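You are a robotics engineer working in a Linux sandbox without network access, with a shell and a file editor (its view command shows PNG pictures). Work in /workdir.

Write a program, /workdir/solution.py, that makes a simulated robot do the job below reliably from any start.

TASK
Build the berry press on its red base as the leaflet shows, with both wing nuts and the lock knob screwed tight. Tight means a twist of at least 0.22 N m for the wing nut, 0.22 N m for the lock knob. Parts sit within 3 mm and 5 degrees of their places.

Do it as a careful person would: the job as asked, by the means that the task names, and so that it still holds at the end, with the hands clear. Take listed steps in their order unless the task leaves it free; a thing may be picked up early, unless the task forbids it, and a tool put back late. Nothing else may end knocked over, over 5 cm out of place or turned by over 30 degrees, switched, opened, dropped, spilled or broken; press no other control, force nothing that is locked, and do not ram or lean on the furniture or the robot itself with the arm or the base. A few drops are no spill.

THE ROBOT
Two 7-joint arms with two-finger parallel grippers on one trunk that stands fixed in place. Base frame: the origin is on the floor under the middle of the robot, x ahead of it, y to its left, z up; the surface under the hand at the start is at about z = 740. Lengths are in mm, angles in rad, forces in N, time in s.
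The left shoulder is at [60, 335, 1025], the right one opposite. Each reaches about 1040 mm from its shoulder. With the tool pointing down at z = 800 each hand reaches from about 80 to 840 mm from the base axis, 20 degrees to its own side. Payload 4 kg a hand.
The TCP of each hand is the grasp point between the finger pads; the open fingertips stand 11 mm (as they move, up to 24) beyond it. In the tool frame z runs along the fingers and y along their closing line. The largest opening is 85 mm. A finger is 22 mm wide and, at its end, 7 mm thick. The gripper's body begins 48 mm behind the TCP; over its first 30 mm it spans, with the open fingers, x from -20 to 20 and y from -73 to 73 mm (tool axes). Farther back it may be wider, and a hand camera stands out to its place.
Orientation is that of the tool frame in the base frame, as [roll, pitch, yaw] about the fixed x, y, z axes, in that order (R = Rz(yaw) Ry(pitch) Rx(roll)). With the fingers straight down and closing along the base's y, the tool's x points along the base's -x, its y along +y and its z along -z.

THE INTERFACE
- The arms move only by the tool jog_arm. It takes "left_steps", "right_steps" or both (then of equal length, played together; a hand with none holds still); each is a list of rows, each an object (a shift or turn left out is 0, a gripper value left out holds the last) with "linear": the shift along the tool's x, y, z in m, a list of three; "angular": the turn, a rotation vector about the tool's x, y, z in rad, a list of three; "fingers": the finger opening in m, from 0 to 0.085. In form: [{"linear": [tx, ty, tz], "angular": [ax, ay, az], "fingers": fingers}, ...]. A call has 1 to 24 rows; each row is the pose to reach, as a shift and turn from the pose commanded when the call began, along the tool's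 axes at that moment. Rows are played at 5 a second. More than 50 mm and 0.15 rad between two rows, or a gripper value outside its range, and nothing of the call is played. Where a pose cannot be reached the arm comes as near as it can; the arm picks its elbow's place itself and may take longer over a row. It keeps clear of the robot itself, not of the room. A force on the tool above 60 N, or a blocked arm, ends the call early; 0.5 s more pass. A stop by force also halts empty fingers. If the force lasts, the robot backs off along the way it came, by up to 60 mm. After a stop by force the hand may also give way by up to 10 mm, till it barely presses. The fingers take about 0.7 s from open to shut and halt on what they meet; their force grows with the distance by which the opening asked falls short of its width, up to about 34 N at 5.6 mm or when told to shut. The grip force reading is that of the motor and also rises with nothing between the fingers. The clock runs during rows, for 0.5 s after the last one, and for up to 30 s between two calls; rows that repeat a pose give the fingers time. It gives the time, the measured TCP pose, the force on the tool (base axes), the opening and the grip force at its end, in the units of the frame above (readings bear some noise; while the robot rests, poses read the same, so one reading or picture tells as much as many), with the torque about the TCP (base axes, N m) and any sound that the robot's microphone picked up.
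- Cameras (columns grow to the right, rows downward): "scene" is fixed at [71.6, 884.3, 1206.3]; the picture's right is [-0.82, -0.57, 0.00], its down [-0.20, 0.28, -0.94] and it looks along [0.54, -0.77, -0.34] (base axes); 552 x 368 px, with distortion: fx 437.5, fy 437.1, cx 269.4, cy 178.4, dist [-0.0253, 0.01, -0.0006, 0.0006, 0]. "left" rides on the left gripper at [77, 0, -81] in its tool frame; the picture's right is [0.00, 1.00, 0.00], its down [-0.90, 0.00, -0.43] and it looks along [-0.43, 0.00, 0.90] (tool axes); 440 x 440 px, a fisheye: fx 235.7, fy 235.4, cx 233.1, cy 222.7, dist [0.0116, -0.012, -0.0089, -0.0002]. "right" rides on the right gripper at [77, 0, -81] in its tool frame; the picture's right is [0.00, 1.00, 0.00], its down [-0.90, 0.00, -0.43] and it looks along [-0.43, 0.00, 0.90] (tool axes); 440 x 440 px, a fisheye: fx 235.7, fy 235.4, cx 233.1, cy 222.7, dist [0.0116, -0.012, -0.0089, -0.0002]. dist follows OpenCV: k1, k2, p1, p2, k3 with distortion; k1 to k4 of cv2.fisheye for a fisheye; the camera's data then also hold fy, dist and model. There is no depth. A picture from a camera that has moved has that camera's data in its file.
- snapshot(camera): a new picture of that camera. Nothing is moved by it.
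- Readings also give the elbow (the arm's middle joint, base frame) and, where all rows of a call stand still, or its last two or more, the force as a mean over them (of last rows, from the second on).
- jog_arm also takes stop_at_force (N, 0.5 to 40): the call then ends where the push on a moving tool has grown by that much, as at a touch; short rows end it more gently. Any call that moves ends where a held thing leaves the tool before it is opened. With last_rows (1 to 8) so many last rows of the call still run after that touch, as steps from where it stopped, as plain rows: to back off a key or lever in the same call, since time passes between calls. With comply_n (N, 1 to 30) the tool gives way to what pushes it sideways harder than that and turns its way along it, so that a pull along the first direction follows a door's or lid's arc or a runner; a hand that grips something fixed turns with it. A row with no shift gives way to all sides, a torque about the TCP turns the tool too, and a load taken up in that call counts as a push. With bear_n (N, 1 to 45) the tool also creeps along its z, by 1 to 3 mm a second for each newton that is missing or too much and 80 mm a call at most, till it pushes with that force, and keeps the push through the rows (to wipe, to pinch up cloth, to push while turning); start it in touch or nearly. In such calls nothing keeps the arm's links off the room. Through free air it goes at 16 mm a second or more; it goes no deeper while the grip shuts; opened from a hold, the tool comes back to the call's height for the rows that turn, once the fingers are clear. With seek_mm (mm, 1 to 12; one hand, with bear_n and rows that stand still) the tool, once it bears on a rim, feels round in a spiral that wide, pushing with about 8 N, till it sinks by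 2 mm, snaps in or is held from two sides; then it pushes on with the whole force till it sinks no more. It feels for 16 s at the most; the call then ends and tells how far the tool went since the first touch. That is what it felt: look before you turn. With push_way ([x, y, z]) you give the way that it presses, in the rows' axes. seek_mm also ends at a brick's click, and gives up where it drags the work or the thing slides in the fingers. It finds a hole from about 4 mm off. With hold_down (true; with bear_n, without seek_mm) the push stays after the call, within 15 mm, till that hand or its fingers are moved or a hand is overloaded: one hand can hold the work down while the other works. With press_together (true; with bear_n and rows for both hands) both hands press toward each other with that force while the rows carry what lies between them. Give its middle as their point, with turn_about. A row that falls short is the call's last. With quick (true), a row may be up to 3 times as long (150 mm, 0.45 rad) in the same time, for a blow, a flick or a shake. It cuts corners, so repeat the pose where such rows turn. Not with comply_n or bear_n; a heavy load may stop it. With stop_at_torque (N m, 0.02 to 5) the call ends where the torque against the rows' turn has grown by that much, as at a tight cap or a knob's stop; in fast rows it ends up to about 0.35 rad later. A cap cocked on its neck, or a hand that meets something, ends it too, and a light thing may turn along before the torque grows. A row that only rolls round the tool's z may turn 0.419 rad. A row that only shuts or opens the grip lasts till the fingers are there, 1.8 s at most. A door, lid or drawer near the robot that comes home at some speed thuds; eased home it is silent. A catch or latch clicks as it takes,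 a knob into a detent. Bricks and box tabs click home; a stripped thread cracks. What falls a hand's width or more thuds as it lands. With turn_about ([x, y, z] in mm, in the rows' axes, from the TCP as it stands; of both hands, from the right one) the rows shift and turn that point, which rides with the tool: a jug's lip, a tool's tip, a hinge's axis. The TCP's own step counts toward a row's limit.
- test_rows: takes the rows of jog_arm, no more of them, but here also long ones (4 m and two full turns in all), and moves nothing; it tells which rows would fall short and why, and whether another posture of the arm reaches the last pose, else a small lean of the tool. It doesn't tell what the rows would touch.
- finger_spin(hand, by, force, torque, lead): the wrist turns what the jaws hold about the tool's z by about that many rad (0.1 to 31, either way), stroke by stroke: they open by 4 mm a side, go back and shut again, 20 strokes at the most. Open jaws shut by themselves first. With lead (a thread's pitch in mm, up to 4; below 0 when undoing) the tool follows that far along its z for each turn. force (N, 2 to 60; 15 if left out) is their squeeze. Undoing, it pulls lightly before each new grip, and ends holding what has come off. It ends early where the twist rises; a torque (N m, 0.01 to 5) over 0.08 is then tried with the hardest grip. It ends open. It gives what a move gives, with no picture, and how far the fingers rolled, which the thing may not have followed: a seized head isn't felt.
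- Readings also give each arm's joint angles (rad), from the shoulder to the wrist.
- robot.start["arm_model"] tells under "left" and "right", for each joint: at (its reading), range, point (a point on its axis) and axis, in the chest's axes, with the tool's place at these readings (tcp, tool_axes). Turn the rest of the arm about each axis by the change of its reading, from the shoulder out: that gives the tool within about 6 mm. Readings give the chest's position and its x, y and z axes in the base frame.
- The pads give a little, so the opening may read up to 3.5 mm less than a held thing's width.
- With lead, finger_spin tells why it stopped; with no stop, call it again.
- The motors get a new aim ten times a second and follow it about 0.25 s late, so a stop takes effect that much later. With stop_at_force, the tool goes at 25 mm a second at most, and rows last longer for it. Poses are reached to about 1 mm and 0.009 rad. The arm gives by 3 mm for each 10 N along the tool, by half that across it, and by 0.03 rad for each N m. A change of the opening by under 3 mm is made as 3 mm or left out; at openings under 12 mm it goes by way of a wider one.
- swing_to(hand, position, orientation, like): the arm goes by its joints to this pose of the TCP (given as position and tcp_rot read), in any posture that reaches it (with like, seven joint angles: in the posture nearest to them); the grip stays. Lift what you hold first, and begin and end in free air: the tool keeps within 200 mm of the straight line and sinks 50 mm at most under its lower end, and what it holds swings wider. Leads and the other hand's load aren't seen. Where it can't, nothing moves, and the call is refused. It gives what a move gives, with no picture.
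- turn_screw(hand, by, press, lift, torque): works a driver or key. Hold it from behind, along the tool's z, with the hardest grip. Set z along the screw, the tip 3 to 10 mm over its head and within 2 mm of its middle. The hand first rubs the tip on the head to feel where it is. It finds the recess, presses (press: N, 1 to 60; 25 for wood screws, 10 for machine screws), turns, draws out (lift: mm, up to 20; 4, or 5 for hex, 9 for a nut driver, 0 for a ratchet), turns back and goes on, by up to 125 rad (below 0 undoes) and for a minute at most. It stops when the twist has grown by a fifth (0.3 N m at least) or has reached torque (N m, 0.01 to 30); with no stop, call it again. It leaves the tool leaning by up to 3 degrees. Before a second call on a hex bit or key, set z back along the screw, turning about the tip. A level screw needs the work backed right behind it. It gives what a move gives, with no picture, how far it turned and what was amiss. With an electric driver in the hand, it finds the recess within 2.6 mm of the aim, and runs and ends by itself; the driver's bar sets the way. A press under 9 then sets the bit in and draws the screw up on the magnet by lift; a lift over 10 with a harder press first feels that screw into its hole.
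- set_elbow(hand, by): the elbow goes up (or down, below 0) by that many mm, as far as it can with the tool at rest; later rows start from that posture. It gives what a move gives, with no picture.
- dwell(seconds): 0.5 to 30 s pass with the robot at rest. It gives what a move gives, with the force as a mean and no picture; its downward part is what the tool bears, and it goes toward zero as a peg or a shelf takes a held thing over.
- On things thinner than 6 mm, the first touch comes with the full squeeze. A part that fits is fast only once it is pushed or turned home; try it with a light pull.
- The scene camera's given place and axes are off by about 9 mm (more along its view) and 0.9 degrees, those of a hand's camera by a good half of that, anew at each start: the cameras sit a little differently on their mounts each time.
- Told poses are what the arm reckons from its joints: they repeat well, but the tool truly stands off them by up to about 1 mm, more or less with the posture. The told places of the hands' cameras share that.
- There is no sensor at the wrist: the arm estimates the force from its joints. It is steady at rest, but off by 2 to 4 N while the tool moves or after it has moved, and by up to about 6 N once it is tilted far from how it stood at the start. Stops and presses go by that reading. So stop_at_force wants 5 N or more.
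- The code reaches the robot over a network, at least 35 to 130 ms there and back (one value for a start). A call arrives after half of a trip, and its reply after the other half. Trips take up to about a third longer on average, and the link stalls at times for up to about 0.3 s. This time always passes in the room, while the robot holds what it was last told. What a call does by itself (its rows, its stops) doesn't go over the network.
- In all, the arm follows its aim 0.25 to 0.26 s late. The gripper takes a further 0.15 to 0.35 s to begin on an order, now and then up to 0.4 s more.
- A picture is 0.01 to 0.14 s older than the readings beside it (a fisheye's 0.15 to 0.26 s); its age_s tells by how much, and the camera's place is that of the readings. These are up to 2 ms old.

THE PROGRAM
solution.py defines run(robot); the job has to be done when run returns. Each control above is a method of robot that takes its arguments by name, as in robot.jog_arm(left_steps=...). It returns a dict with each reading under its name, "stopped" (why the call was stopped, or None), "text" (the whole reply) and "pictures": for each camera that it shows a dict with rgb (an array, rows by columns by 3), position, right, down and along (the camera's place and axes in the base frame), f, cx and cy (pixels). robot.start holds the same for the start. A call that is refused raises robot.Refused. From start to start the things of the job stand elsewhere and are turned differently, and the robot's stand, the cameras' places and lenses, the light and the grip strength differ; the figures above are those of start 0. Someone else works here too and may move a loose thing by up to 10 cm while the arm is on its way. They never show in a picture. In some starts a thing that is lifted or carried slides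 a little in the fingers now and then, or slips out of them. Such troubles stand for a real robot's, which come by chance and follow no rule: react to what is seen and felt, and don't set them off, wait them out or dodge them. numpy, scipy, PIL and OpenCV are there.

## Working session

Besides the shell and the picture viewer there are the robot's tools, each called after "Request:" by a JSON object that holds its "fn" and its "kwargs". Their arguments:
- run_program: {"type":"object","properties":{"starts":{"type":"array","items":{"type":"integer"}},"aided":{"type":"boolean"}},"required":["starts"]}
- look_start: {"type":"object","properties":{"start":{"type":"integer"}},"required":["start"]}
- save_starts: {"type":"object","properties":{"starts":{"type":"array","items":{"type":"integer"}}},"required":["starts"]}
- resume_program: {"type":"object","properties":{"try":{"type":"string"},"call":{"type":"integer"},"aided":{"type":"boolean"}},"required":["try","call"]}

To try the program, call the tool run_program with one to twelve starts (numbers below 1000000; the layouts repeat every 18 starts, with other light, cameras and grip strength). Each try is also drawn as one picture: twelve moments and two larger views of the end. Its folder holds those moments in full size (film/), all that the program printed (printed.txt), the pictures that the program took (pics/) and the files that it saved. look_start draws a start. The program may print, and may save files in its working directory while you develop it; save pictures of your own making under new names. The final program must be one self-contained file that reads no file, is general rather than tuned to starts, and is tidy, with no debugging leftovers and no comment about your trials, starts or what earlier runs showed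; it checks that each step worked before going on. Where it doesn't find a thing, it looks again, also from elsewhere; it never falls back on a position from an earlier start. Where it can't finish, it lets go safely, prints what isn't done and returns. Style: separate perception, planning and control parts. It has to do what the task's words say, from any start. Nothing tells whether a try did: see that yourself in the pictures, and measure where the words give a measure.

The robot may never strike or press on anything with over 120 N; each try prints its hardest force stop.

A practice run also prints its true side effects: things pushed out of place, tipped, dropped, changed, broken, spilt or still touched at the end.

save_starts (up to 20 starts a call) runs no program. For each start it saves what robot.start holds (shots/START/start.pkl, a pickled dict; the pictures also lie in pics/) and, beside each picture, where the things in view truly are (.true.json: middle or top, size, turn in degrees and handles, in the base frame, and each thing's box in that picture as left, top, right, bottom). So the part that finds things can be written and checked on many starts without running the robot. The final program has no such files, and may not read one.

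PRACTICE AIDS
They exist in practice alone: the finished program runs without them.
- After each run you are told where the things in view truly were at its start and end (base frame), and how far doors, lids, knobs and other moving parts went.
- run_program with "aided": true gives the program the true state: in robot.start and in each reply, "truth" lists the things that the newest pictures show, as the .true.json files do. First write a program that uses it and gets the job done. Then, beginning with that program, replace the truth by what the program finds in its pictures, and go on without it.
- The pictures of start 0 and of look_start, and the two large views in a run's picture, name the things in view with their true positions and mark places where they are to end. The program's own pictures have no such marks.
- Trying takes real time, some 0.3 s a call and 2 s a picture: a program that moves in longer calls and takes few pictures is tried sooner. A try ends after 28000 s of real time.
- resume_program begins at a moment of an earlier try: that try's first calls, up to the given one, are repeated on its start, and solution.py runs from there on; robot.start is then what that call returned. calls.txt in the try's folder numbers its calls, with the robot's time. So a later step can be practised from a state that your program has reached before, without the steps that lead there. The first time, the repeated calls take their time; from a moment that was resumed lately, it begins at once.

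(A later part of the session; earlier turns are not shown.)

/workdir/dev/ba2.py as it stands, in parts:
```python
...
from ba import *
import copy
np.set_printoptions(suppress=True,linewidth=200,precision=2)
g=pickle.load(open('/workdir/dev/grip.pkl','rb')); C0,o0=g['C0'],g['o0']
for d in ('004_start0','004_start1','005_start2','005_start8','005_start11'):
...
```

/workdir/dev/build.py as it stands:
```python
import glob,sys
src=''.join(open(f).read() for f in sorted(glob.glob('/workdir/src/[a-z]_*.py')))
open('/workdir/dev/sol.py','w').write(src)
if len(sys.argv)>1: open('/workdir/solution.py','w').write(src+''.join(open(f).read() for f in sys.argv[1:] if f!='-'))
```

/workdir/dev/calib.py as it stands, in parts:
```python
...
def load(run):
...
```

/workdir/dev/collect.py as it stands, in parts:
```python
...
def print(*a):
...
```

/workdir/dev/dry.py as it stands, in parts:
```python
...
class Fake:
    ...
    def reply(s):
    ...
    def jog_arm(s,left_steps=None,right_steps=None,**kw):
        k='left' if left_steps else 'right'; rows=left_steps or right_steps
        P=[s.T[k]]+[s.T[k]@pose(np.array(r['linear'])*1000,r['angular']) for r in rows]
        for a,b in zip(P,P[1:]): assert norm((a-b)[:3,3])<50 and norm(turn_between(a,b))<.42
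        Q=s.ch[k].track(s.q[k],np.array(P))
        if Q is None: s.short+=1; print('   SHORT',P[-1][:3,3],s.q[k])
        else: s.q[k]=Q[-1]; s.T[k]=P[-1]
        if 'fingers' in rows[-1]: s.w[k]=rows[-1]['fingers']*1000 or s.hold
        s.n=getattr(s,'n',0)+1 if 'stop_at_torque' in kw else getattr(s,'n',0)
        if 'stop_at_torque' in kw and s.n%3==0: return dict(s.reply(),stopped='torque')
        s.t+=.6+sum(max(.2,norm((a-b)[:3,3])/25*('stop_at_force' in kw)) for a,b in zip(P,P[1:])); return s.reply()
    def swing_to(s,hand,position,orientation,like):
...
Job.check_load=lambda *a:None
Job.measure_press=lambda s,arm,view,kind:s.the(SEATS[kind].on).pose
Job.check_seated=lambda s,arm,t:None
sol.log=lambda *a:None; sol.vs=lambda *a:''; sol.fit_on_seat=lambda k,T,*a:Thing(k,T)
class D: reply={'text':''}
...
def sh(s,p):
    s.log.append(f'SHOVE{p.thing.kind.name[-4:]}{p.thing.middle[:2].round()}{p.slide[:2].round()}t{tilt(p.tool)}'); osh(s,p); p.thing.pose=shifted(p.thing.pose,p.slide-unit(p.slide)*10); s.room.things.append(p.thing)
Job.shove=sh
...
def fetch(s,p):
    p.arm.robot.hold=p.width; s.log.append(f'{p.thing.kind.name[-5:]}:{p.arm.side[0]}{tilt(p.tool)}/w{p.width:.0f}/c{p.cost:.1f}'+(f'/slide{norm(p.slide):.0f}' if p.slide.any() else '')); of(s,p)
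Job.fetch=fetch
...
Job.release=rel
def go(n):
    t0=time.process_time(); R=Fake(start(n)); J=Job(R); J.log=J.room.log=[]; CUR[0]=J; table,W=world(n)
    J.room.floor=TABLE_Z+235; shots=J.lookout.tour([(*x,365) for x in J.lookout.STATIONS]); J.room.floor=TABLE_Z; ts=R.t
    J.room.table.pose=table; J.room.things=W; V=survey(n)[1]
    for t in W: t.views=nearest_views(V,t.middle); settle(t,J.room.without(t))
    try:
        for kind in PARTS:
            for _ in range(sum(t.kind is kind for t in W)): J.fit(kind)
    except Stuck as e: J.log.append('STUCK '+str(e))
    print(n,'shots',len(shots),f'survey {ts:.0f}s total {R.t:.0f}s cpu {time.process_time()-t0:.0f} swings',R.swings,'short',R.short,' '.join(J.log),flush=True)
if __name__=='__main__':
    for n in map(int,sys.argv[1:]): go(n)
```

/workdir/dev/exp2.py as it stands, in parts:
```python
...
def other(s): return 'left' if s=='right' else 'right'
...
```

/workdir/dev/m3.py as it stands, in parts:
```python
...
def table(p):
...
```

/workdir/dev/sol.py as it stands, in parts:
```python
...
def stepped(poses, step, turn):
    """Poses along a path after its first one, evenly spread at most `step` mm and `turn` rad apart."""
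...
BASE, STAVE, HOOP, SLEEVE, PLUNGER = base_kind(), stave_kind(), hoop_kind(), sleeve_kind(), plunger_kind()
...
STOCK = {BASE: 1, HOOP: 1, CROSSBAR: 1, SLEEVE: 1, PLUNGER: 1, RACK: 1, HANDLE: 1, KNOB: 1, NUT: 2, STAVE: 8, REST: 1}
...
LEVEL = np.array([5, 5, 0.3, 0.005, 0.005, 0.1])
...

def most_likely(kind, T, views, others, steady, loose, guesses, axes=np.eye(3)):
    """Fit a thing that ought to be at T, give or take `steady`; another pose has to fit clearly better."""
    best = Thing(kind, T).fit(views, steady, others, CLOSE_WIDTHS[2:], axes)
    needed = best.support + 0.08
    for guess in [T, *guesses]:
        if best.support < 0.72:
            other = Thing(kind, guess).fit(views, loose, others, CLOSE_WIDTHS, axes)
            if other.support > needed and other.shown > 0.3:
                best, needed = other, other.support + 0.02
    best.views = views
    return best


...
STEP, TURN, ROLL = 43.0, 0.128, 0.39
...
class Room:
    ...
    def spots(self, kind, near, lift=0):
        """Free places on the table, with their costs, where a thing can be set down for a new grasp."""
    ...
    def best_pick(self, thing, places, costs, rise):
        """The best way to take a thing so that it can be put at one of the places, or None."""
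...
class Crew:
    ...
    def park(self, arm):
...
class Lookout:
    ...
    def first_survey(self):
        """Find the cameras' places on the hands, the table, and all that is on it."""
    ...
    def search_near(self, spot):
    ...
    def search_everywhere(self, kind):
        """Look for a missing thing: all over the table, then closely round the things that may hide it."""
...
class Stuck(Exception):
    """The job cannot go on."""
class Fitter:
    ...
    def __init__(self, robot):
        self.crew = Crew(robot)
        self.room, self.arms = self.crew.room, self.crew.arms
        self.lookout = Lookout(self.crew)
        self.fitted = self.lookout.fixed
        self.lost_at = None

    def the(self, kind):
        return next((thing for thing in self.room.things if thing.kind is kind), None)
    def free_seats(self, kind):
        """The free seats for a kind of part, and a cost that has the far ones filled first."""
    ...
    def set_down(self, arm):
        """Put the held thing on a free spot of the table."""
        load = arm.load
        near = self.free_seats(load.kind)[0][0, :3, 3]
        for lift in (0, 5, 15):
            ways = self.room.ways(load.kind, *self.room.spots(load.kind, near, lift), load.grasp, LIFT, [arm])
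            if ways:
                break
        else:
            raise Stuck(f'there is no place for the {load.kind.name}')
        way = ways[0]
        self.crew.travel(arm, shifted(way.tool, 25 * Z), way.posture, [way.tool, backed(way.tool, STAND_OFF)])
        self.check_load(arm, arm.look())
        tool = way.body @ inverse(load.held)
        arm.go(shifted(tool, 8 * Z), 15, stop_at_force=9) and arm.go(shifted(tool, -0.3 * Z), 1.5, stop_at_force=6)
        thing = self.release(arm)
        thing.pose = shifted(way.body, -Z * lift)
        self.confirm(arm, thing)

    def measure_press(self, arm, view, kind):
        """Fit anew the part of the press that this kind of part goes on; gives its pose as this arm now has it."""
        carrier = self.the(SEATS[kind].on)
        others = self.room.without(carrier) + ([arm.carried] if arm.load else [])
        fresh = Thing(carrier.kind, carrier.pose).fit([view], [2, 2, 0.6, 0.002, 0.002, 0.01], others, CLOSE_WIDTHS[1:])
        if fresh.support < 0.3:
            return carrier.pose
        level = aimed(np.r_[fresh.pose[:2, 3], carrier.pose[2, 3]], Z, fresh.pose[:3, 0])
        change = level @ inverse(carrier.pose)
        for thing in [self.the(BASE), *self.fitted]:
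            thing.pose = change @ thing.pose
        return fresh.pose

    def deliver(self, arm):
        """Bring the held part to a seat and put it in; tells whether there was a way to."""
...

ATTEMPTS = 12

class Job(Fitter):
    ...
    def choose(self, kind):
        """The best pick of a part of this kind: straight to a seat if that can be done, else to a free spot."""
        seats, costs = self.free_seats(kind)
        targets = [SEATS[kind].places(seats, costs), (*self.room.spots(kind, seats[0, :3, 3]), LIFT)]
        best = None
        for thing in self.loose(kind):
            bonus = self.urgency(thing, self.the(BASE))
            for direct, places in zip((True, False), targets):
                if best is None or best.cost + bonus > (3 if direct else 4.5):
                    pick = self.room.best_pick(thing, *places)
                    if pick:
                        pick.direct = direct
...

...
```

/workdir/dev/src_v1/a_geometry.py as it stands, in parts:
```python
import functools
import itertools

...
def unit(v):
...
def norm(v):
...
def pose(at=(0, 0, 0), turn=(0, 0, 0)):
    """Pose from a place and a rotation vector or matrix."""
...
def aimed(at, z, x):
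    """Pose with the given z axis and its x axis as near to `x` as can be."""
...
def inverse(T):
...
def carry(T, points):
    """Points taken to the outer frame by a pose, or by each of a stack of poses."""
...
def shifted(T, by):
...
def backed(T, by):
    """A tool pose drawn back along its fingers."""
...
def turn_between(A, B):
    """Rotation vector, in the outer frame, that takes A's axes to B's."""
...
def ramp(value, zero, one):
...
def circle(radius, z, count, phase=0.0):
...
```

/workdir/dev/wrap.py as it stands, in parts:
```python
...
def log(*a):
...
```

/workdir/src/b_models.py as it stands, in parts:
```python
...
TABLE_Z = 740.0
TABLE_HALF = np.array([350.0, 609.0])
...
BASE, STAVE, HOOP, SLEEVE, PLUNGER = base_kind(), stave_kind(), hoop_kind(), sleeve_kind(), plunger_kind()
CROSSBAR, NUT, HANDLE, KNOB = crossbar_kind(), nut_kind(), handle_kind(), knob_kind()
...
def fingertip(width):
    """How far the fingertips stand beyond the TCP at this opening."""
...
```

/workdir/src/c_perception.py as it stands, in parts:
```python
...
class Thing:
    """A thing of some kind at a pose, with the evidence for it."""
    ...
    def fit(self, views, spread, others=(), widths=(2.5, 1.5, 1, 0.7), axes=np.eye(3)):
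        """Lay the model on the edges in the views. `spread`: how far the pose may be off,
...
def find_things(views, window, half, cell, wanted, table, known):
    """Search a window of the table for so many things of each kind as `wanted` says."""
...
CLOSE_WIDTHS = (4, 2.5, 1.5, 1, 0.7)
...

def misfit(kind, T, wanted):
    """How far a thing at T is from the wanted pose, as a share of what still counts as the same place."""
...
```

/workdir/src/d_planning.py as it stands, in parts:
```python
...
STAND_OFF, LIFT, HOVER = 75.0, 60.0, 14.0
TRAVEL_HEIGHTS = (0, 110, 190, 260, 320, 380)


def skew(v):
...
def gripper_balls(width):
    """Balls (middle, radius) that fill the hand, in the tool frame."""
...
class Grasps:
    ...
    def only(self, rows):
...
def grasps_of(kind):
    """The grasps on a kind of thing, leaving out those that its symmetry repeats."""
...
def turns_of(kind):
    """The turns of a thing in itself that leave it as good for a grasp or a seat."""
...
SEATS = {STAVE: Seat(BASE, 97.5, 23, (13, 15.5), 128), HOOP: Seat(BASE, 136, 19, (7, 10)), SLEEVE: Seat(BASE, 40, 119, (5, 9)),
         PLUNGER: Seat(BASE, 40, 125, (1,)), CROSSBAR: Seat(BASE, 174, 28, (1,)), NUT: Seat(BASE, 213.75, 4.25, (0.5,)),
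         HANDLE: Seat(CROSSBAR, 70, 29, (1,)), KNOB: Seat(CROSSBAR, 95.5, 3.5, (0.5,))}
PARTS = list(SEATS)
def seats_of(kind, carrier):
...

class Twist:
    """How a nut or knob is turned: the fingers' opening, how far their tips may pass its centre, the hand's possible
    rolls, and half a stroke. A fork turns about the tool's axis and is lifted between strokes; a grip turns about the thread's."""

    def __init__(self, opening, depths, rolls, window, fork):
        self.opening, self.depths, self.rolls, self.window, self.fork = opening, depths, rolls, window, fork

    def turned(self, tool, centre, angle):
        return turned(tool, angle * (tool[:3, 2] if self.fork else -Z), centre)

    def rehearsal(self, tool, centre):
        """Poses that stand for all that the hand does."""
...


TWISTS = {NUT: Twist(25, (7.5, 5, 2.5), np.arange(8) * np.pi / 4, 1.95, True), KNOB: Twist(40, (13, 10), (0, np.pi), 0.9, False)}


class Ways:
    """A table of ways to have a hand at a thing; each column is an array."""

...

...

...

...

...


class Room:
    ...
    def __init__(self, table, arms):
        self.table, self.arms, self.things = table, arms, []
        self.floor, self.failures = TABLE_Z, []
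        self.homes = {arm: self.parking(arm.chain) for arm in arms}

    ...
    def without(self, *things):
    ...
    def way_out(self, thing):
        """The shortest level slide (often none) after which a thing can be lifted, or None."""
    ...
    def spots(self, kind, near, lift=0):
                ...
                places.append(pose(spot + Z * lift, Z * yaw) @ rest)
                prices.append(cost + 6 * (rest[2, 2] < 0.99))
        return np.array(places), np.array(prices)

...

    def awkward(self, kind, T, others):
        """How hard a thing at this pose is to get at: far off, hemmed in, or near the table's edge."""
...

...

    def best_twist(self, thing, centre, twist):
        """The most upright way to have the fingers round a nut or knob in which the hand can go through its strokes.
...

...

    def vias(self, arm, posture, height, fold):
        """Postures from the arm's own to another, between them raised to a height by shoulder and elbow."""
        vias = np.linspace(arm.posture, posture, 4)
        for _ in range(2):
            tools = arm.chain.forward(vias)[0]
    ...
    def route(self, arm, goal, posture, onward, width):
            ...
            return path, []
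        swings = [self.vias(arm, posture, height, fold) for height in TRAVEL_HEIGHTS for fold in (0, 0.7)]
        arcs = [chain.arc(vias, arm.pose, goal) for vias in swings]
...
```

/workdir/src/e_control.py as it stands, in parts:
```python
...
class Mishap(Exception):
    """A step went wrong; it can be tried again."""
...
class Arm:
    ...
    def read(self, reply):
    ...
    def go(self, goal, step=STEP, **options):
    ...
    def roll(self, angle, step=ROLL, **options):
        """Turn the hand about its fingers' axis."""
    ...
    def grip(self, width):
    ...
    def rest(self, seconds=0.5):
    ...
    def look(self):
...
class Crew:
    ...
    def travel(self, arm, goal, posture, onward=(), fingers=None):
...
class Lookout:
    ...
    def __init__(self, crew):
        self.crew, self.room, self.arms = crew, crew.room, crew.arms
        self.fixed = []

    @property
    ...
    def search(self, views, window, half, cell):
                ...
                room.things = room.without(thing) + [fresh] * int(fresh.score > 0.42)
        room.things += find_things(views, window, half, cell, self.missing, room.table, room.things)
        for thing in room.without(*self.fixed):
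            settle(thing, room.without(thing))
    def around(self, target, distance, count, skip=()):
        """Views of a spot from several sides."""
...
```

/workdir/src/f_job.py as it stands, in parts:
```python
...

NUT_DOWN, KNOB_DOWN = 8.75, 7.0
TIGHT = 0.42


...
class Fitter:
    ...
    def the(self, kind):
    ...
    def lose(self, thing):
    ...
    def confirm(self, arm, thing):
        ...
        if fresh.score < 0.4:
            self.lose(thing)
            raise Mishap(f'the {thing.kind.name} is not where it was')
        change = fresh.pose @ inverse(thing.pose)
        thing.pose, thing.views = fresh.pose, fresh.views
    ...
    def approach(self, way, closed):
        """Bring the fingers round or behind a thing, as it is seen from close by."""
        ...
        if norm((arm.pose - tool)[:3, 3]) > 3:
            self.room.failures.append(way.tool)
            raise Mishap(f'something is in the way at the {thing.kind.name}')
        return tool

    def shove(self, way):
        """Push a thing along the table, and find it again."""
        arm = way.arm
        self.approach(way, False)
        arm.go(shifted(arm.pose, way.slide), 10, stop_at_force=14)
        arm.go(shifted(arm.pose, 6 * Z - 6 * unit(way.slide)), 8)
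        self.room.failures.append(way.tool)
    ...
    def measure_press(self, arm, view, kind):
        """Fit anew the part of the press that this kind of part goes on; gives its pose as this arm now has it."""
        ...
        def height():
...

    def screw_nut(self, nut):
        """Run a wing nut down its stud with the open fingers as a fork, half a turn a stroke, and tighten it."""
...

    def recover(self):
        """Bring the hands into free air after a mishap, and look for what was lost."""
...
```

```bash
cd /workdir; cp -r src /tmp/src_v2; cat > /tmp/ed.py <<'E'
import re
def sub(path, old, new, count=1):
    s=open(path).read(); assert s.count(old)>=1, (path, old[:60]); assert count!=1 or s.count(old)==1, ('many', old[:60]); open(path,'w').write(s.replace(old,new))
def between(path, start, end, new):
    s=open(path).read(); i=s.index(start); j=s.index(end,i) if end else len(s); open(path,'w').write(s[:i]+new+s[j:])
A,B,C,P,E,F=['/workdir/src/'+n for n in ('a_geometry.py','b_models.py','c_perception.py','d_planning.py','e_control.py','f_job.py')]
E
cp /tmp/ed.py dev/ed.py; cd dev; cat > /tmp/e1.py <<'E'
from ed import *
between(P,'    def awkward(self, kind, T, others):','    def best_twist(','''    def grasp_costs(self, thing, poses, slide=np.zeros(3)):
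        """What the easiest of a sample of grasps would cost with the thing at each of some poses; HOPELESS where none is free."""
        grasps = grasps_of(thing.kind)
        sample = np.random.RandomState(0).permutation(len(grasps.poses))[:480 // len(turns_of(thing.kind))]
        skins = carry(poses, thing.kind.skin) + slide
        lifts = np.min([self.gap(skins + Z * up, 0.0, [thing]) for up in (12, 25, 45)], axis=0) > 0
        costs = np.full(len(poses), HOPELESS)
        if lifts.any():
            ways = self.ways(thing.kind, poses[lifts], np.zeros(len(poses)), grasps.only(sample), LIFT, self.arms, [thing], slide, 2.0)
            np.minimum.at(costs, np.nonzero(lifts)[0][ways.place], ways.cost)
        return costs

    def hemmed_in(self, thing, base):
        """Whether a part that lies near the base could not be taken once the parts before it are in."""
        if norm((thing.middle - base.pose[:3, 3])[:2]) > 250:
            return False
        later = copy.copy(self)
        earlier = [kind for kind in (STAVE, HOOP, CROSSBAR) if kind is STAVE or PARTS.index(kind) < PARTS.index(thing.kind)]
        later.things = [other for other in self.things if other.kind not in PARTS]
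        later.things += [Thing(kind, seat) for kind in earlier for seat in seats_of(kind, base)]
        slide = later.way_out(thing)
        return slide is None or later.grasp_costs(thing, thing.pose[None], slide)[0] == HOPELESS

    def awkward(self, thing, T):
        """How badly a thing would lie at this pose: far off, hemmed in, near the table's edge, or where it was pushed from."""
        skin, middle = carry(T, thing.kind.skin[::4]), carry(T, thing.kind.middle)
        far = min(norm((middle - arm.chain.shoulder)[:2]) for arm in self.arms)
        edge = (TABLE_HALF - abs(carry(inverse(self.table.pose), skin)[:, :2])).min()
        hemmed = sum(ramp(other.gap(skin, 0.0, 90).mean(), 90, 0) * min(other.kind.high[2] / 100, 1) for other in self.without(thing))
        again = sum(ramp(norm(middle - spot), 40, 10) for spot in self.shoved_from)
        return 4 * ramp(far, 600, 900) + 3 * hemmed + 4 * ramp(edge, 70, 10) + 2 * again

    def shoves(self, thing):
        """Pushes along the table that meet nothing: (price, contact, slide, fingers' opening, the thing's pose afterwards)."""
        skin, runs = carry(thing.pose, thing.kind.skin) - thing.middle, np.arange(10, 121, 10)
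        sunk = min(self.gap(skin[None] + thing.middle + 3 * Z, 0.0, [thing])[0], 0)
        for way in circle(1, 0, 16):
            side = np.cross(Z, way)
            broad = np.ptp(skin @ side)
            for offset in (0, 0.33 * broad, -0.33 * broad)[:3 if broad > 60 and not thing.kind.round else 1]:
                rears = [(skin @ way)[abs(skin @ side - offset - shift) < 7].min(initial=0) for shift in (-7, 7)]
                contact = thing.middle * [1, 1, 0] + side * offset + way * min(rears)
                poses = pushed(thing, contact, way, runs)
                free = self.gap(carry(poses, thing.kind.skin) + 3 * Z, 0.0, [thing]) > sunk - 1.5
                ends = np.arange(np.cumprod(free).sum())[:0:-2]
                if len(ends):
                    costs = ndimage.convolve1d(self.grasp_costs(thing, poses[ends]), [0.2, 0.6, 0.2])
                    prices = costs + [self.awkward(thing, T) for T in poses[ends]] + runs[ends] / 120 + np.ptp(rears) / 10
                    end = ends[prices.argmin()]
                    opening = 0 if offset or broad < 35 else 14 if broad < 80 else 40
                    yield prices.min(), contact, way * runs[end], opening, poses[end]

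    def best_shove(self, thing):
        """The best way to push a thing along the table with the fingertips to where it is easier to take, or None."""
        best = None
        for price, contact, slide, opening, end in sorted(self.shoves(thing), key=lambda shove: shove[0]):
            if best and best.cost < price + 1:
                break
            slide = slide + 8 * unit(slide)
            ways = self.free(self.behind(thing, contact, unit(slide), opening), LIFT, self.arms, [thing], slide)
            if ways and (not best or ways.cost[0] / 2 + price < best.cost):
                best = ways[0]
                best.cost, best.thing, best.slide, best.end = best.cost / 2 + price, thing, slide, end
        return best

    def behind(self, thing, contact, way, opening):
        """Ways to put the fingertips on the table just behind the spot at which a thing is to be pushed."""
        tools = np.array([aimed(Z * 0, out * np.sin(tilt) - Z * np.cos(tilt), out * flip) for out in circle(1, 0, 12)
                          for tilt in (0.01, 0.35, 0.6, 0.85) for flip in (1, -1)])
        balls, rows = gripper_balls(opening), []
        tools = backed(tools, fingertip(opening))
        tools = shifted(tools, Z * (TABLE_Z + 2.5 - (carry(tools, balls[:, :3])[..., 2] - balls[:, 3]).min(1))[:, None])
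        left = np.ones(len(tools), bool)
        for gap in (13, 19, 26, 34):
            there = shifted(tools, contact - way * gap)
            points = np.concatenate([carry(backed(there, back), balls[:, :3]) for back in (0, 15)], 1)
            clear = thing.gap(points.reshape(-1, 3), np.tile(balls[:, 3], 2 * len(tools)), 5).reshape(len(tools), -1).min(1) > 3
            rows += [(T, gap / 30 + abs(T[:3, 1] @ way) * (opening > 0) + 1 + T[2, 2]) for T in there[clear & left]]
            left &= ~clear
        return Ways(tool=np.reshape([T for T, _ in rows], (-1, 4, 4)), cost=np.array([cost for _, cost in rows]),
                    width=np.full(len(rows), opening), opening=np.full(len(rows), opening))

''')
sub(P,'''class Ways:
    """A table''','''def pushed(thing, contact, way, runs):
    """The poses of a thing that a fingertip pushes along the table, without slipping, by these runs."""
    T, poses = thing.pose, []
    spread = 0.7 * norm((carry(T, thing.kind.corners) - thing.middle)[:, :2]).max()
    for done, run in zip([0, *runs], runs):
        finger = contact + way * done
        lever = (finger - carry(T, thing.kind.middle)) * [1, 1, 0]
        spin = np.cross(lever, way) * (run - done) / (spread ** 2 + lever @ lever)
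        T = shifted(turned(T, spin, finger), way * (run - done))
        poses.append(T)
    return np.array(poses)


class Ways:
    """A table''')
sub(P,"TRAVEL_HEIGHTS = (0, 110, 190, 260, 320, 380)\n","TRAVEL_HEIGHTS = (0, 110, 190, 260, 320, 380)\nHOPELESS = 9.0\n")
sub(P,"self.floor, self.failures = TABLE_Z, []","self.floor, self.failures, self.shoved_from = TABLE_Z, [], []")
sub(P,"prices.append(cost + 6 * (rest[2, 2] < 0.99))","prices.append(cost + 4 * np.arccos(rest[2, 2]))")
sub(A,"import functools\n","import copy\nimport functools\n")
between(P,'    def vias(self, arm, posture, height, fold):','        for _ in range(2):','''    def vias(self, arm, posture, height, fold, tuck):
        """Postures from the arm's own to another; between them it is tucked in by a share, and raised to a height."""
        vias = np.linspace(arm.posture, posture, 4)
        vias[:, 1:4] += tuck * (self.homes[arm][1][1:4] - vias[:, 1:4])
''')
sub(P,"swings = [self.vias(arm, posture, height, fold) for height in TRAVEL_HEIGHTS for fold in (0, 0.7)]",
"""swings = [self.vias(arm, posture, height, fold, 0) for height in TRAVEL_HEIGHTS for fold in (0, 0.7)]
        swings += [self.vias(arm, posture, height, 0.7, tuck) for height in TRAVEL_HEIGHTS[3::2] for tuck in (0.5, 1)]""")
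sub(P,'''TWISTS = {NUT: Twist(25, (7.5, 5, 2.5), np.arange(8) * np.pi / 4, 1.95, True), KNOB: Twist(40, (13, 10), (0, np.pi), 0.9, False)}''',
'''TWISTS = {NUT: Twist(8.25, 15, 25, (7.5, 5, 2.5), np.arange(8) * np.pi / 4, 1.95, True),
          KNOB: Twist(7, 23, 40, (13, 10), (0, np.pi), 0.9, False)}''')
between(P,'class Twist:','    def turned(self, tool','''class Twist:
    """How a nut or knob is turned: how far it sinks, the height of its centre when it is down, the fingers' opening,
    how far their tips may pass that centre, the hand's possible rolls, and half a stroke.
    A fork turns about the tool's axis and is lifted between strokes; a grip turns about the thread's."""

    def __init__(self, sink, centre, opening, depths, rolls, window, fork):
        self.sink, self.centre, self.opening = sink, centre, opening
        self.depths, self.rolls, self.window, self.fork = depths, rolls, window, fork

''')
sub(C,'''def misfit(kind, T, wanted):''','''def fit_on_thread(kind, T, sink, views, others):
    """Fit a nut or knob that was put on at T, however far it has been screwed down since."""
    guesses = [shifted(T, -Z * sink * share) @ pose(turn=Z * k * np.pi / 8) for k in range(1 if kind.round else 8) for share in (0, 0.5, 1)]
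    fits = [Thing(kind, guess).fit(views, [1, 1, 2, 0.008, 0.008, 0.2], others, CLOSE_WIDTHS[1:]) for guess in guesses]
    return max(fits, key=lambda fit: fit.score)


def misfit(kind, T, wanted):''')
# phantoms
sub(E,"        self.fixed = []\n","        self.fixed, self.doubted = [], []\n")
sub(E,"        room.things += find_things(views, window, half, cell, self.missing, room.table, room.things)\n",
"""        phantoms = [thing for thing in self.doubted if sum(norm(thing.middle - other.middle) < 12 for other in self.doubted) > 1]
        room.things += find_things(views, window, half, cell, self.missing, room.table, room.things + phantoms)
""")
sub(F,"""            self.lose(thing)
            raise Mishap(f'the {thing.kind.name} is not where it was')""","""            self.lose(thing)
            self.lookout.doubted.append(thing)
            raise Mishap(f'the {thing.kind.name} is not where it was')""")
sub(F,"""        arm = way.arm
        self.approach(way, False)
""","""        arm = way.arm
        self.approach(way, False)
        self.room.shoved_from.append(way.thing.middle)
""")
sub(F,"""        self.room.failures.append(way.tool)
        self.lost_at = self.lost_at + way.slide / 2
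""","""        self.room.failures.append(way.tool)
        self.lost_at = carry(way.end, way.thing.kind.middle)
""")
sub(F,"""NUT_DOWN, KNOB_DOWN = 8.75, 7.0
TIGHT = 0.42
""","""NUT_TWIST, KNOB_TWIST = 0.4, 0.24
MOST_STROKES = 32
""")
between(F,'    def screw_nut(self, nut):','    def recover(self):','''    def find_on_thread(self, arm, thing, top):
        """See how far a nut or knob is down from where it was put on; it counts as loose if it does not show there."""
        views, others = [arm.look()], self.room.without(thing)
        for more in (2, 0):
            fresh = fit_on_thread(thing.kind, top, TWISTS[thing.kind].sink, views, others)
            if fresh.score > 0.45 and norm((fresh.pose - top)[:2, 3]) < 3.5:
                thing.pose = aimed(np.r_[top[:2, 3], fresh.pose[2, 3]], Z, fresh.pose[:3, 0])
                return (top - thing.pose)[2, 3]
            views += self.lookout.around(thing.middle, 200, more, [thing])
        self.fitted.remove(thing)
        self.lose(thing)
        raise Mishap(f'the {thing.kind.name} is not on its stud')

    def screw(self, thing):
        """Screw a nut or knob down its stud till it is tight, and see that it is down."""
        kind, twist, seat = thing.kind, TWISTS[thing.kind], SEATS[thing.kind]
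        carrier = self.the(seat.on)
        top = inverse(carrier.pose) @ min(seats_of(kind, carrier), key=lambda T: norm((T - thing.pose)[:3, 3]))
        centre = top[:3, 3] + Z * (twist.centre - twist.sink)
        way = self.room.best_twist(thing, carry(carrier.pose, centre), twist)
        if way is None:
            self.room.failures.clear()
            raise Mishap(f'the {kind.name} is out of reach')
        arm, place = way.arm, inverse(carrier.pose) @ way.tool
        onward = twist.rehearsal(way.tool, carry(carrier.pose, centre))[:-1]
        self.crew.travel(arm, backed(way.tool, 45), way.posture, onward, twist.opening)
        view = arm.look()
        there = self.measure_press(arm, view, kind)
        try:
            if twist.fork:
                wings = fit_on_thread(kind, there @ top, twist.sink, [view], self.room.without(thing)).pose[:3, 0]
                tight = self.fork_down(arm, there @ place, wings, twist)
            else:
                tight = self.roll_down(arm, there @ place, carry(there, centre), twist)
        finally:
            arm.go(backed(arm.pose, 45 + (arm.pose - there @ place)[:3, 3] @ arm.pose[:3, 2]), 15)
        down = self.find_on_thread(arm, thing, carrier.pose @ top)
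        if not tight or down < twist.sink / 2:
            self.room.failures.append(way.tool)
            raise Mishap(f'the {kind.name} is not screwed home')

    @staticmethod
    def fork_down(arm, tool, wings, twist):
        """Run a wing nut down with the open fingers as a fork, half a turn a stroke; tells whether it came tight.
        Its twist is the torque that goes when the fingers back off."""
        window, play = twist.window, 0.72

        def angle():
            return turn_between(tool, arm.pose) @ tool[:3, 2]

        start = (np.arctan2(wings @ tool[:3, 1], wings @ tool[:3, 0]) + window) % np.pi - window
        for _ in range(MOST_STROKES):
            down = tool @ pose(turn=Z * start)
            arm.roll(start - angle())
            arm.go(backed(down, 36))
            if not arm.go(down, 10, stop_at_force=12):
                return False
            firm = 0
            for _ in range(8):
                if angle() > window - 0.04 or arm.roll(window - angle(), 0.17, stop_at_torque=0.36):
                    break
                arm.roll(0.14, 0.05, stop_at_torque=0.5)
                loaded = arm.moment[2]
                arm.roll(-0.2) or arm.roll(-0.15)
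                firm = firm + 1 if loaded - arm.moment[2] > NUT_TWIST else 0
                if firm == 2:
                    return True
            start = angle() - play - np.pi
            arm.roll(-0.3) or arm.roll(-0.2)
            arm.go(backed(arm.pose, 36))
        return False

    @staticmethod
    def roll_down(arm, tool, centre, twist):
        """Turn the knob down, stroke by stroke, till the pads slip on it; tells whether it came tight.
        Its twist is the torque that goes when the fingers open."""
        stroke = [twist.turned(tool, centre, angle) for angle in np.linspace(-twist.window, twist.window, 16)]
        if not arm.go(tool, 10, stop_at_force=12):
            return False
        felt = []
        for _ in range(MOST_STROKES):
            arm.go(stroke[0]) if not felt else arm.play(stroke[-2::-1])
            arm.grip(0)
            turned_it = abs(arm.width - grasps_of(KNOB).widths[0]) < 3.5 and arm.play(stroke[1:], stop_at_torque=1.2)
            loaded = arm.moment[2]
            arm.grip(twist.opening)
            felt.append(loaded - arm.moment[2])
            if not turned_it:
                return False
            if len(felt) > 2 and min(felt[-3:]) > 0.6 * KNOB_TWIST and np.mean(felt[-3:]) > KNOB_TWIST:
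                return True
        return False

''')
E
python3 /tmp/e1.py 2>&1 | tail -3; PYTHONPATH=/workdir/dev python3 /tmp/e1.py; grep -n "finger_spin\|def build" -r ../src | head
```

```text
../src/f_job.py:405:    def build(self):Traceback (most recent call last):
  File "/tmp/e1.py", line 2, in <module>
    between(P,'    def awkward(self, kind, T, others):','    def best_twist(','''    def grasp_costs(self, thing, poses, slide=np.zeros(3)):
    ~~~~~~~^^^^^^^^^^^^^^^^^^^^^^^^^^^^^^^^^^^^^^^^^^^^^^^^^^^^^^^^^^^^^^^^^^^^^^^^^^^^^^^^^^^^^^^^^^^^^^^^^^^^^^^^^^^^^^^^^^^^^^^^^^^^^^^^^
            """What the easiest of a sample of grasps would cost with the thing at each of some poses; HOPELESS where none is free."""
            ^^^^^^^^^^^^^^^^^^^^^^^^^^^^^^^^^^^^^^^^^^^^^^^^^^^^^^^^^^^^^^^^^^^^^^^^^^^^^^^^^^^^^^^^^^^^^^^^^^^^^^^^^^^^^^^^^^^^^^^^^^
    ...<79 lines>...
    
    
    ''')
    ^^^^
  File "/tmp/ed.py", line 5, in between
    s=open(path).read(); i=s.index(start); j=s.index(end,i) if end else len(s); open(path,'w').write(s[:i]+new+s[j:])
                           ~~~~~~~^^^^^^^
ValueError: substring not found
```

```bash
cd /workdir/dev; cat > /tmp/e2.py <<'E'
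from ed import *
between(F,'    def find_on_thread(self, arm, thing, top):','    def screw(self, thing):','''    def find_on_thread(self, arm, thing, top, doubt):
        """See how far a nut or knob is down from where it was put on. In doubt, it is lost if it does not show there."""
        views, others = [arm.look()], self.room.without(thing)
        for more in (2 * doubt, 0):
            fresh = fit_on_thread(thing.kind, top, TWISTS[thing.kind].sink, views, others)
            if fresh.score > 0.45 and norm((fresh.pose - top)[:2, 3]) < 3.5:
                thing.pose = aimed(np.r_[top[:2, 3], fresh.pose[2, 3]], Z, fresh.pose[:3, 0])
                return (top - thing.pose)[2, 3]
            views += self.lookout.around(thing.middle, 200, more, [thing])
        if doubt:
            self.fitted.remove(thing)
            self.lose(thing)
            raise Mishap(f'the {thing.kind.name} is not on its stud')
        return 0

''')
sub(F,'''        try:
            if twist.fork:
                wings = fit_on_thread(kind, there @ top, twist.sink, [view], self.room.without(thing)).pose[:3, 0]
                tight = self.fork_down(arm, there @ place, wings, twist)
            else:
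                tight = self.roll_down(arm, there @ place, carry(there, centre), twist)
        finally:
            arm.go(backed(arm.pose, 45 + (arm.pose - there @ place)[:3, 3] @ arm.pose[:3, 2]), 15)
        down = self.find_on_thread(arm, thing, carrier.pose @ top)
        if not tight or down < twist.sink / 2:
            self.room.failures.append(way.tool)
            raise Mishap(f'the {kind.name} is not screwed home')
''','''        if twist.fork:
            wings = fit_on_thread(kind, there @ top, twist.sink, [view], self.room.without(thing)).pose[:3, 0]
            turns = self.fork_down(arm, there @ place, wings, twist)
        else:
            turns = self.roll_down(arm, there @ place, carry(there, centre), twist)
        arm.go(backed(arm.pose, 45 + (arm.pose - there @ place)[:3, 3] @ arm.pose[:3, 2]), 15)
        doubt = turns < LEAST_TURNS
        down = self.find_on_thread(arm, thing, carrier.pose @ top, doubt)
        if not turns or doubt and down < twist.sink / 2:
            self.room.failures.append(way.tool)
            raise Mishap(f'the {kind.name} is not screwed home')
        self.tight.append(thing)
''')
sub(F,'''MOST_STROKES = 32
''','''LEAST_TURNS, MOST_TURNS = 4.5, 10
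''')
between(F,'    @staticmethod\n    def fork_down','    def recover(self):','''    @staticmethod
    def fork_down(arm, tool, wings, twist):
        """Run a wing nut down with the open fingers as a fork, half a turn a stroke; gives the turns till it was tight, else 0.
        Its twist is the torque that goes when the fingers back off."""
        window, play = twist.window, 0.72

        def angle():
            return turn_between(tool, arm.pose) @ tool[:3, 2]

        wings = np.arctan2(wings @ tool[:3, 1], wings @ tool[:3, 0])
        for turns in np.arange(0.25, MOST_TURNS, 0.5):
            start = (wings + window + 0.05) % np.pi - window - 0.05
            down = tool @ pose(turn=Z * start)
            arm.roll(start - angle())
            arm.go(backed(down, 36))
            if not arm.go(down, 10, stop_at_force=12):
                break
            firm, reached = 0, window
            for _ in range(8):
                if angle() > window - 0.04 or arm.roll(window - angle(), 0.17, stop_at_torque=0.36):
                    break
                arm.roll(0.14, 0.05, stop_at_torque=0.5)
                loaded, reached = arm.moment[2], angle()
                arm.roll(-0.2) or arm.roll(-0.15)
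                firm = firm + 1 if loaded - arm.moment[2] > NUT_TWIST else 0
                if firm == 2:
                    return turns
            wings = max(reached, angle()) - play
            arm.roll(-0.3) or arm.roll(-0.2)
            arm.go(backed(arm.pose, 36))
        return 0

    @staticmethod
    def roll_down(arm, tool, centre, twist):
        """Turn the knob down, stroke by stroke, till the pads slip on it; gives the turns till it was tight, else 0.
        Its twist is the torque that goes when the fingers open."""
        stroke = [twist.turned(tool, centre, angle) for angle in np.linspace(-twist.window, twist.window, 16)]
        felt, at = [], arm.go(tool, 10, stop_at_force=12) and arm.play(stroke[7::-1])
        for turns in np.arange(0.1, MOST_TURNS, twist.window / np.pi) if at else ():
            arm.grip(0)
            gripped = abs(arm.width - grasps_of(KNOB).widths[0]) < 3.5 and arm.play(stroke[1:], stop_at_torque=1.2)
            loaded = arm.moment[2]
            arm.grip(twist.opening)
            felt = felt[-2:] + [loaded - arm.moment[2]]
            if len(felt) == 3 and min(felt) > 0.6 * KNOB_TWIST and np.mean(felt) > KNOB_TWIST:
                return turns
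            if not (gripped and arm.play(stepped([arm.pose, *stroke[-2::-1]], STEP, TURN))):
                break
        return 0

''')
sub(F,"        self.lost_at = None\n\n    def the(self, kind):","        self.tight, self.lost_at = [], None\n\n    def the(self, kind):")
sub(F,'''        fresh = Thing(carrier.kind, carrier.pose).fit([view], [2, 2, 0.6, 0.002, 0.002, 0.01], others, CLOSE_WIDTHS[1:])
        if fresh.support < 0.3:
            return carrier.pose
''','''        fresh = fit_standing(carrier.kind, carrier.pose, [view], others)
        if fresh.support < 0.35 and not self.fitted:
            self.set_down(arm)
            self.lose(carrier)
            raise Mishap('the base is not where it was')
        if fresh.support < 0.3:
            return carrier.pose
''')
sub(C,'''def most_likely(kind, T, views, others, steady, loose, guesses, axes=np.eye(3)):''','''def fit_standing(kind, T, views, others):
    """Fit a part of the press that was last known at T, but may have been nudged along the table."""
    best = Thing(kind, T).fit(views, [2, 2, 0.6, 0.002, 0.002, 0.01], others, CLOSE_WIDTHS[1:])
    if best.support < 0.5:
        fits = [Thing(kind, shifted(T, by)).fit(views, LEVEL, others, CLOSE_WIDTHS) for by in (*circle(6, 0, 4), *circle(14, 0, 8))]
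        best = max([fit for fit in fits if fit.support > max(best.support + 0.12, 0.5)] or [best], key=lambda fit: fit.support)
    return best


def most_likely(kind, T, views, others, steady, loose, guesses, axes=np.eye(3)):''')
between(F,'ATTEMPTS = 12',None,'''MOVES_PER_PART = 24


class Job(Fitter):
    """Builds the press part by part, in the leaflet's order."""

    def __init__(self, robot):
        super().__init__(robot)
        self.handy = []

    def wanting(self, kind):
        """How many parts of a kind are not yet in place, or not yet tight."""
        return STOCK[kind] - sum(thing.kind is kind for thing in (self.tight if kind in TWISTS else self.fitted))

    def loose(self, *kinds):
        """The loose parts of some kinds, the most urgent first."""
        return sorted((thing for thing in self.room.without(*self.fitted) if thing.kind in kinds), key=self.urgency, reverse=True)

    def urgency(self, thing):
        """Parts near the base and parts on top of others are best taken first."""
        top = carry(thing.pose, thing.kind.corners)[:, 2].max() - TABLE_Z
        return 4 * ramp(norm((thing.middle - self.the(BASE).pose[:3, 3])[:2]), 230, 140) + ramp(top, 14, 60)

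    def choose(self, kind):
        """The best pick of a part of this kind: straight to a seat if that can be done, else to a free spot."""
        seats, costs = self.free_seats(kind)
        targets = [SEATS[kind].places(seats, costs), (*self.room.spots(kind, seats[0, :3, 3]), LIFT)]
        best = None
        for thing in self.loose(kind):
            bonus = self.urgency(thing)
            for direct, places in zip((True, False), targets):
                if best is None or best.cost + bonus > (3 if direct else 4.5):
                    pick = self.room.best_pick(thing, *places)
                    if pick:
                        pick.direct = direct
                        pick.cost += -bonus if direct else 1.5 + 4 * (thing.pose[2, 2] > 0.95) - min(places[1]) - bonus
                        best = pick if best is None or pick.cost < best.cost else best
        return best

    def clear_ground(self):
        """Move a part that the growing press would hem in; tells whether there was one to move."""
        hemmed = []
        for thing in self.loose(*PARTS):
            if thing not in self.handy:
                (hemmed if self.room.hemmed_in(thing, self.the(BASE)) else self.handy).append(thing)
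        for thing in hemmed:
            pick = self.room.best_pick(thing, *self.room.spots(thing.kind, self.the(BASE).middle), LIFT)
            if pick:
                self.fetch(pick)
                self.set_down(pick.arm)
                return True
        return self.shove_one(hemmed)

    def shove_one(self, things):
        """Push one of the things to a better place; tells whether that could be done."""
        shove = next(filter(None, map(self.room.best_shove, things)), None)
        if shove:
            self.shove(shove)
        return bool(shove)

    def take(self, kind):
        """Take up a part of this kind; where none can be taken, push one, or look for them anew."""
        pick = self.choose(kind)
        if pick and pick.cost < 2 * HOPELESS:
            self.fetch(pick)
            if not pick.direct:
                self.set_down(pick.arm)
        elif not self.shove_one(self.loose(kind)):
            self.room.failures.clear()
            if kind in self.lookout.missing:
                self.lookout.search_everywhere(kind)
            for thing in self.loose(kind)[:1]:
                self.lookout.search_near(thing.middle)

    def advance(self, kind, clearing):
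        """Make one move toward having a part of this kind in place."""
        arm = next((arm for arm in self.arms if arm.load), None)
        slack = [thing for thing in self.fitted if thing.kind in TWISTS and thing not in self.tight]
        if self.the(BASE) is None:
            self.lookout.search_everywhere(BASE)
        elif arm:
            if arm.load.kind is not kind or not self.deliver(arm):
                self.set_down(arm)
        elif slack:
            self.screw(slack[0])
        elif not (clearing and self.clear_ground()):
            self.take(kind)

    def fit(self, kind):
        """Put one more part of a kind in its place."""
        wanting = self.wanting(kind)
        for move in range(MOVES_PER_PART):
            try:
                self.advance(kind, clearing=len(self.fitted) < 2 and move < 8)
            except Mishap:
                self.recover()
            if self.wanting(kind) < wanting:
                return
        raise Stuck(f'a {kind.name} could not be fitted')

    def build(self):
        self.lookout.first_survey()
        for kind in PARTS:
            while self.wanting(kind):
                self.fit(kind)

    def withdraw(self):
        """Put down what is still held, and bring the hands clear."""
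        for arm in self.arms:
            for _ in range(4):
                try:
                    if arm.load:
                        self.set_down(arm)
                    self.crew.park(arm)
                except Mishap:
                    self.recover()


def run(robot):
    cv2.setNumThreads(1)
    job = Job(robot)
    try:
        job.build()
    except Stuck as reason:
        print(f'Stopped: {reason}. Not done:', ', '.join(f'{job.wanting(kind)} x {kind.name}' for kind in PARTS if job.wanting(kind)))
    job.withdraw()
''')
sub(F,"            raise Stuck(f'there is no place for the {load.kind.name}')","            raise Mishap(f'there is no place for the {load.kind.name}')")
sub(F,"        near = self.free_seats(load.kind)[0][0, :3, 3]\n","        near = self.the(BASE).middle\n")
sub(F,"targets = [SEATS[kind].places(seats, costs), (*self.room.spots(kind, seats[0, :3, 3]), LIFT)]","targets = [SEATS[kind].places(seats, costs), (*self.room.spots(kind, self.the(BASE).middle), LIFT)]")
sub(F,"1.5 + 4 * (thing.pose[2, 2] > 0.95)","1.5 + 4 * (max((thing.pose @ twin)[2, 2] for twin in kind.twins) > 0.95)")
# dry harness
D='/workdir/dev/dry.py'
sub(D,"Job.measure_press=","Job.find_on_thread=lambda *a:8\nJob.measure_press=")
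sub(D,"sol.fit_on_seat=lambda k,T,*a:Thing(k,T)","sol.fit_on_thread=lambda k,T,*a:Thing(k,T)")
sub(D,"p.thing.pose=shifted(p.thing.pose,p.slide-unit(p.slide)*10); s.room.things.append(p.thing)","t=Thing(p.thing.kind,p.end); s.room.things.append(t)")
sub(D,"        s.n=getattr(s,'n',0)+1 if 'stop_at_torque' in kw else getattr(s,'n',0)\n        if 'stop_at_torque' in kw and s.n%3==0: return dict(s.reply(),stopped='torque')\n","")
sub(D,"def go(n):","""def once(f):
    def g(*a):
        sol.MOST_TURNS=.7; f(*a); return 6
    return staticmethod(g)
Job.fork_down=once(Job.fork_down); Job.roll_down=once(Job.roll_down)
def go(n):""")
sub(D,"    except Stuck as e: J.log.append('STUCK '+str(e))\n","    except Stuck as e: J.log.append('STUCK '+str(e))\n    J.withdraw()\n")
sub(D,"p.arm.robot.hold=p.width;","p.arm.robot.hold=p.width; ")
E
python3 /tmp/e2.py; python3 build.py; (OMP_NUM_THREADS=1 python3 dry.py 3 0 > /tmp/a 2>&1 & OMP_NUM_THREADS=1 python3 dry.py 12 8 >/tmp/b 2>&1; wait; cat /tmp/a /tmp/b) | sed 's/stave://g; s/w36\///g; s/\/c[-0-9.]*//g' | cut -c1-620
```

```text
3 shots 10 survey 37s total 824s cpu 83 swings 18 short 0 r30>60T g nut:r0/w44>0T SHOVEtave[739. -47.][62. 62.]t34 SHOVEtave[659. 135.][-26.  11.]t20 r20>70 r10>10 r55>38 r30>60 l30/slide40>60 l38>52 l20>70T r10/w12>10 l20>70T r30/w12>30 hoop:r0/w19>0 leeve:r24/w5>24 unger:r12/w31>12 ssbar:r12/w10>12 g nut:r0/w44>90 TWr0 g nut:r0/w44>90 TWl3 andle:r12/w23>12  knob:l24/w29>24 TWr9
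0 shots 10 survey 40s total 693s cpu 38 swings 15 short 0 l52>38 l20>70 l20>20 l64>30 l38>52 l38>52 l10/slide20>80T l10/w12>10 SHOVEtave[823. 217.][-81. -34.]t20 l20>70T l20>20 hoop:l0/w19>0 leeve:r12/w5>12 unger:r24/w31>24 ssbar:r12/w10>12 g nut:r0/w44>90 TWl0 g nut:r0/w44>90 TWr3 andle:r24/w23>24  knob:l24/w29>24 TWl12
12 shots 10 survey 38s total 740s cpu 43 swings 14 short 0 SHOVEtave[712. 212.][118.  49.]t34 l10>80 l25>60 l38>52 l38>52 l10>90T l10/w12>10 l38>52 l54>38T l10/w12>10 SHOVEtave[850. 501.][-128.    0.]t34 l30>60T l30>30 hoop:l0/w19>0 leeve:l12/w5>12 unger:l24/w31>24 ssbar:l24/w10>24 g nut:l0/w44>90 TWl21 g nut:r0/w44>90 TWl0 andle:l12/w23>12  knob:l24/w29>24 TWl15
8 shots 9 survey 37s total 771s cpu 33 swings 19 short 0 g nut:l16/w44>16T SHOVEtave[842. -83.][-48. -48.]t49 l38>52 l10>10 l20>20 r20>70 l30>60 l20>70 l30>60T l10/w12>10 r20>70T r20/w12>20 hoop:l0/w19>0 leeve:l24/w5>24 unger:r36/w31>36 ssbar:r24/w10>24 g nut:r0/w44>90 TWl3 g nut:l0/w44>90 TWr9 andle:l24/w23>24  knob:l24/w29>24 TWl12
```

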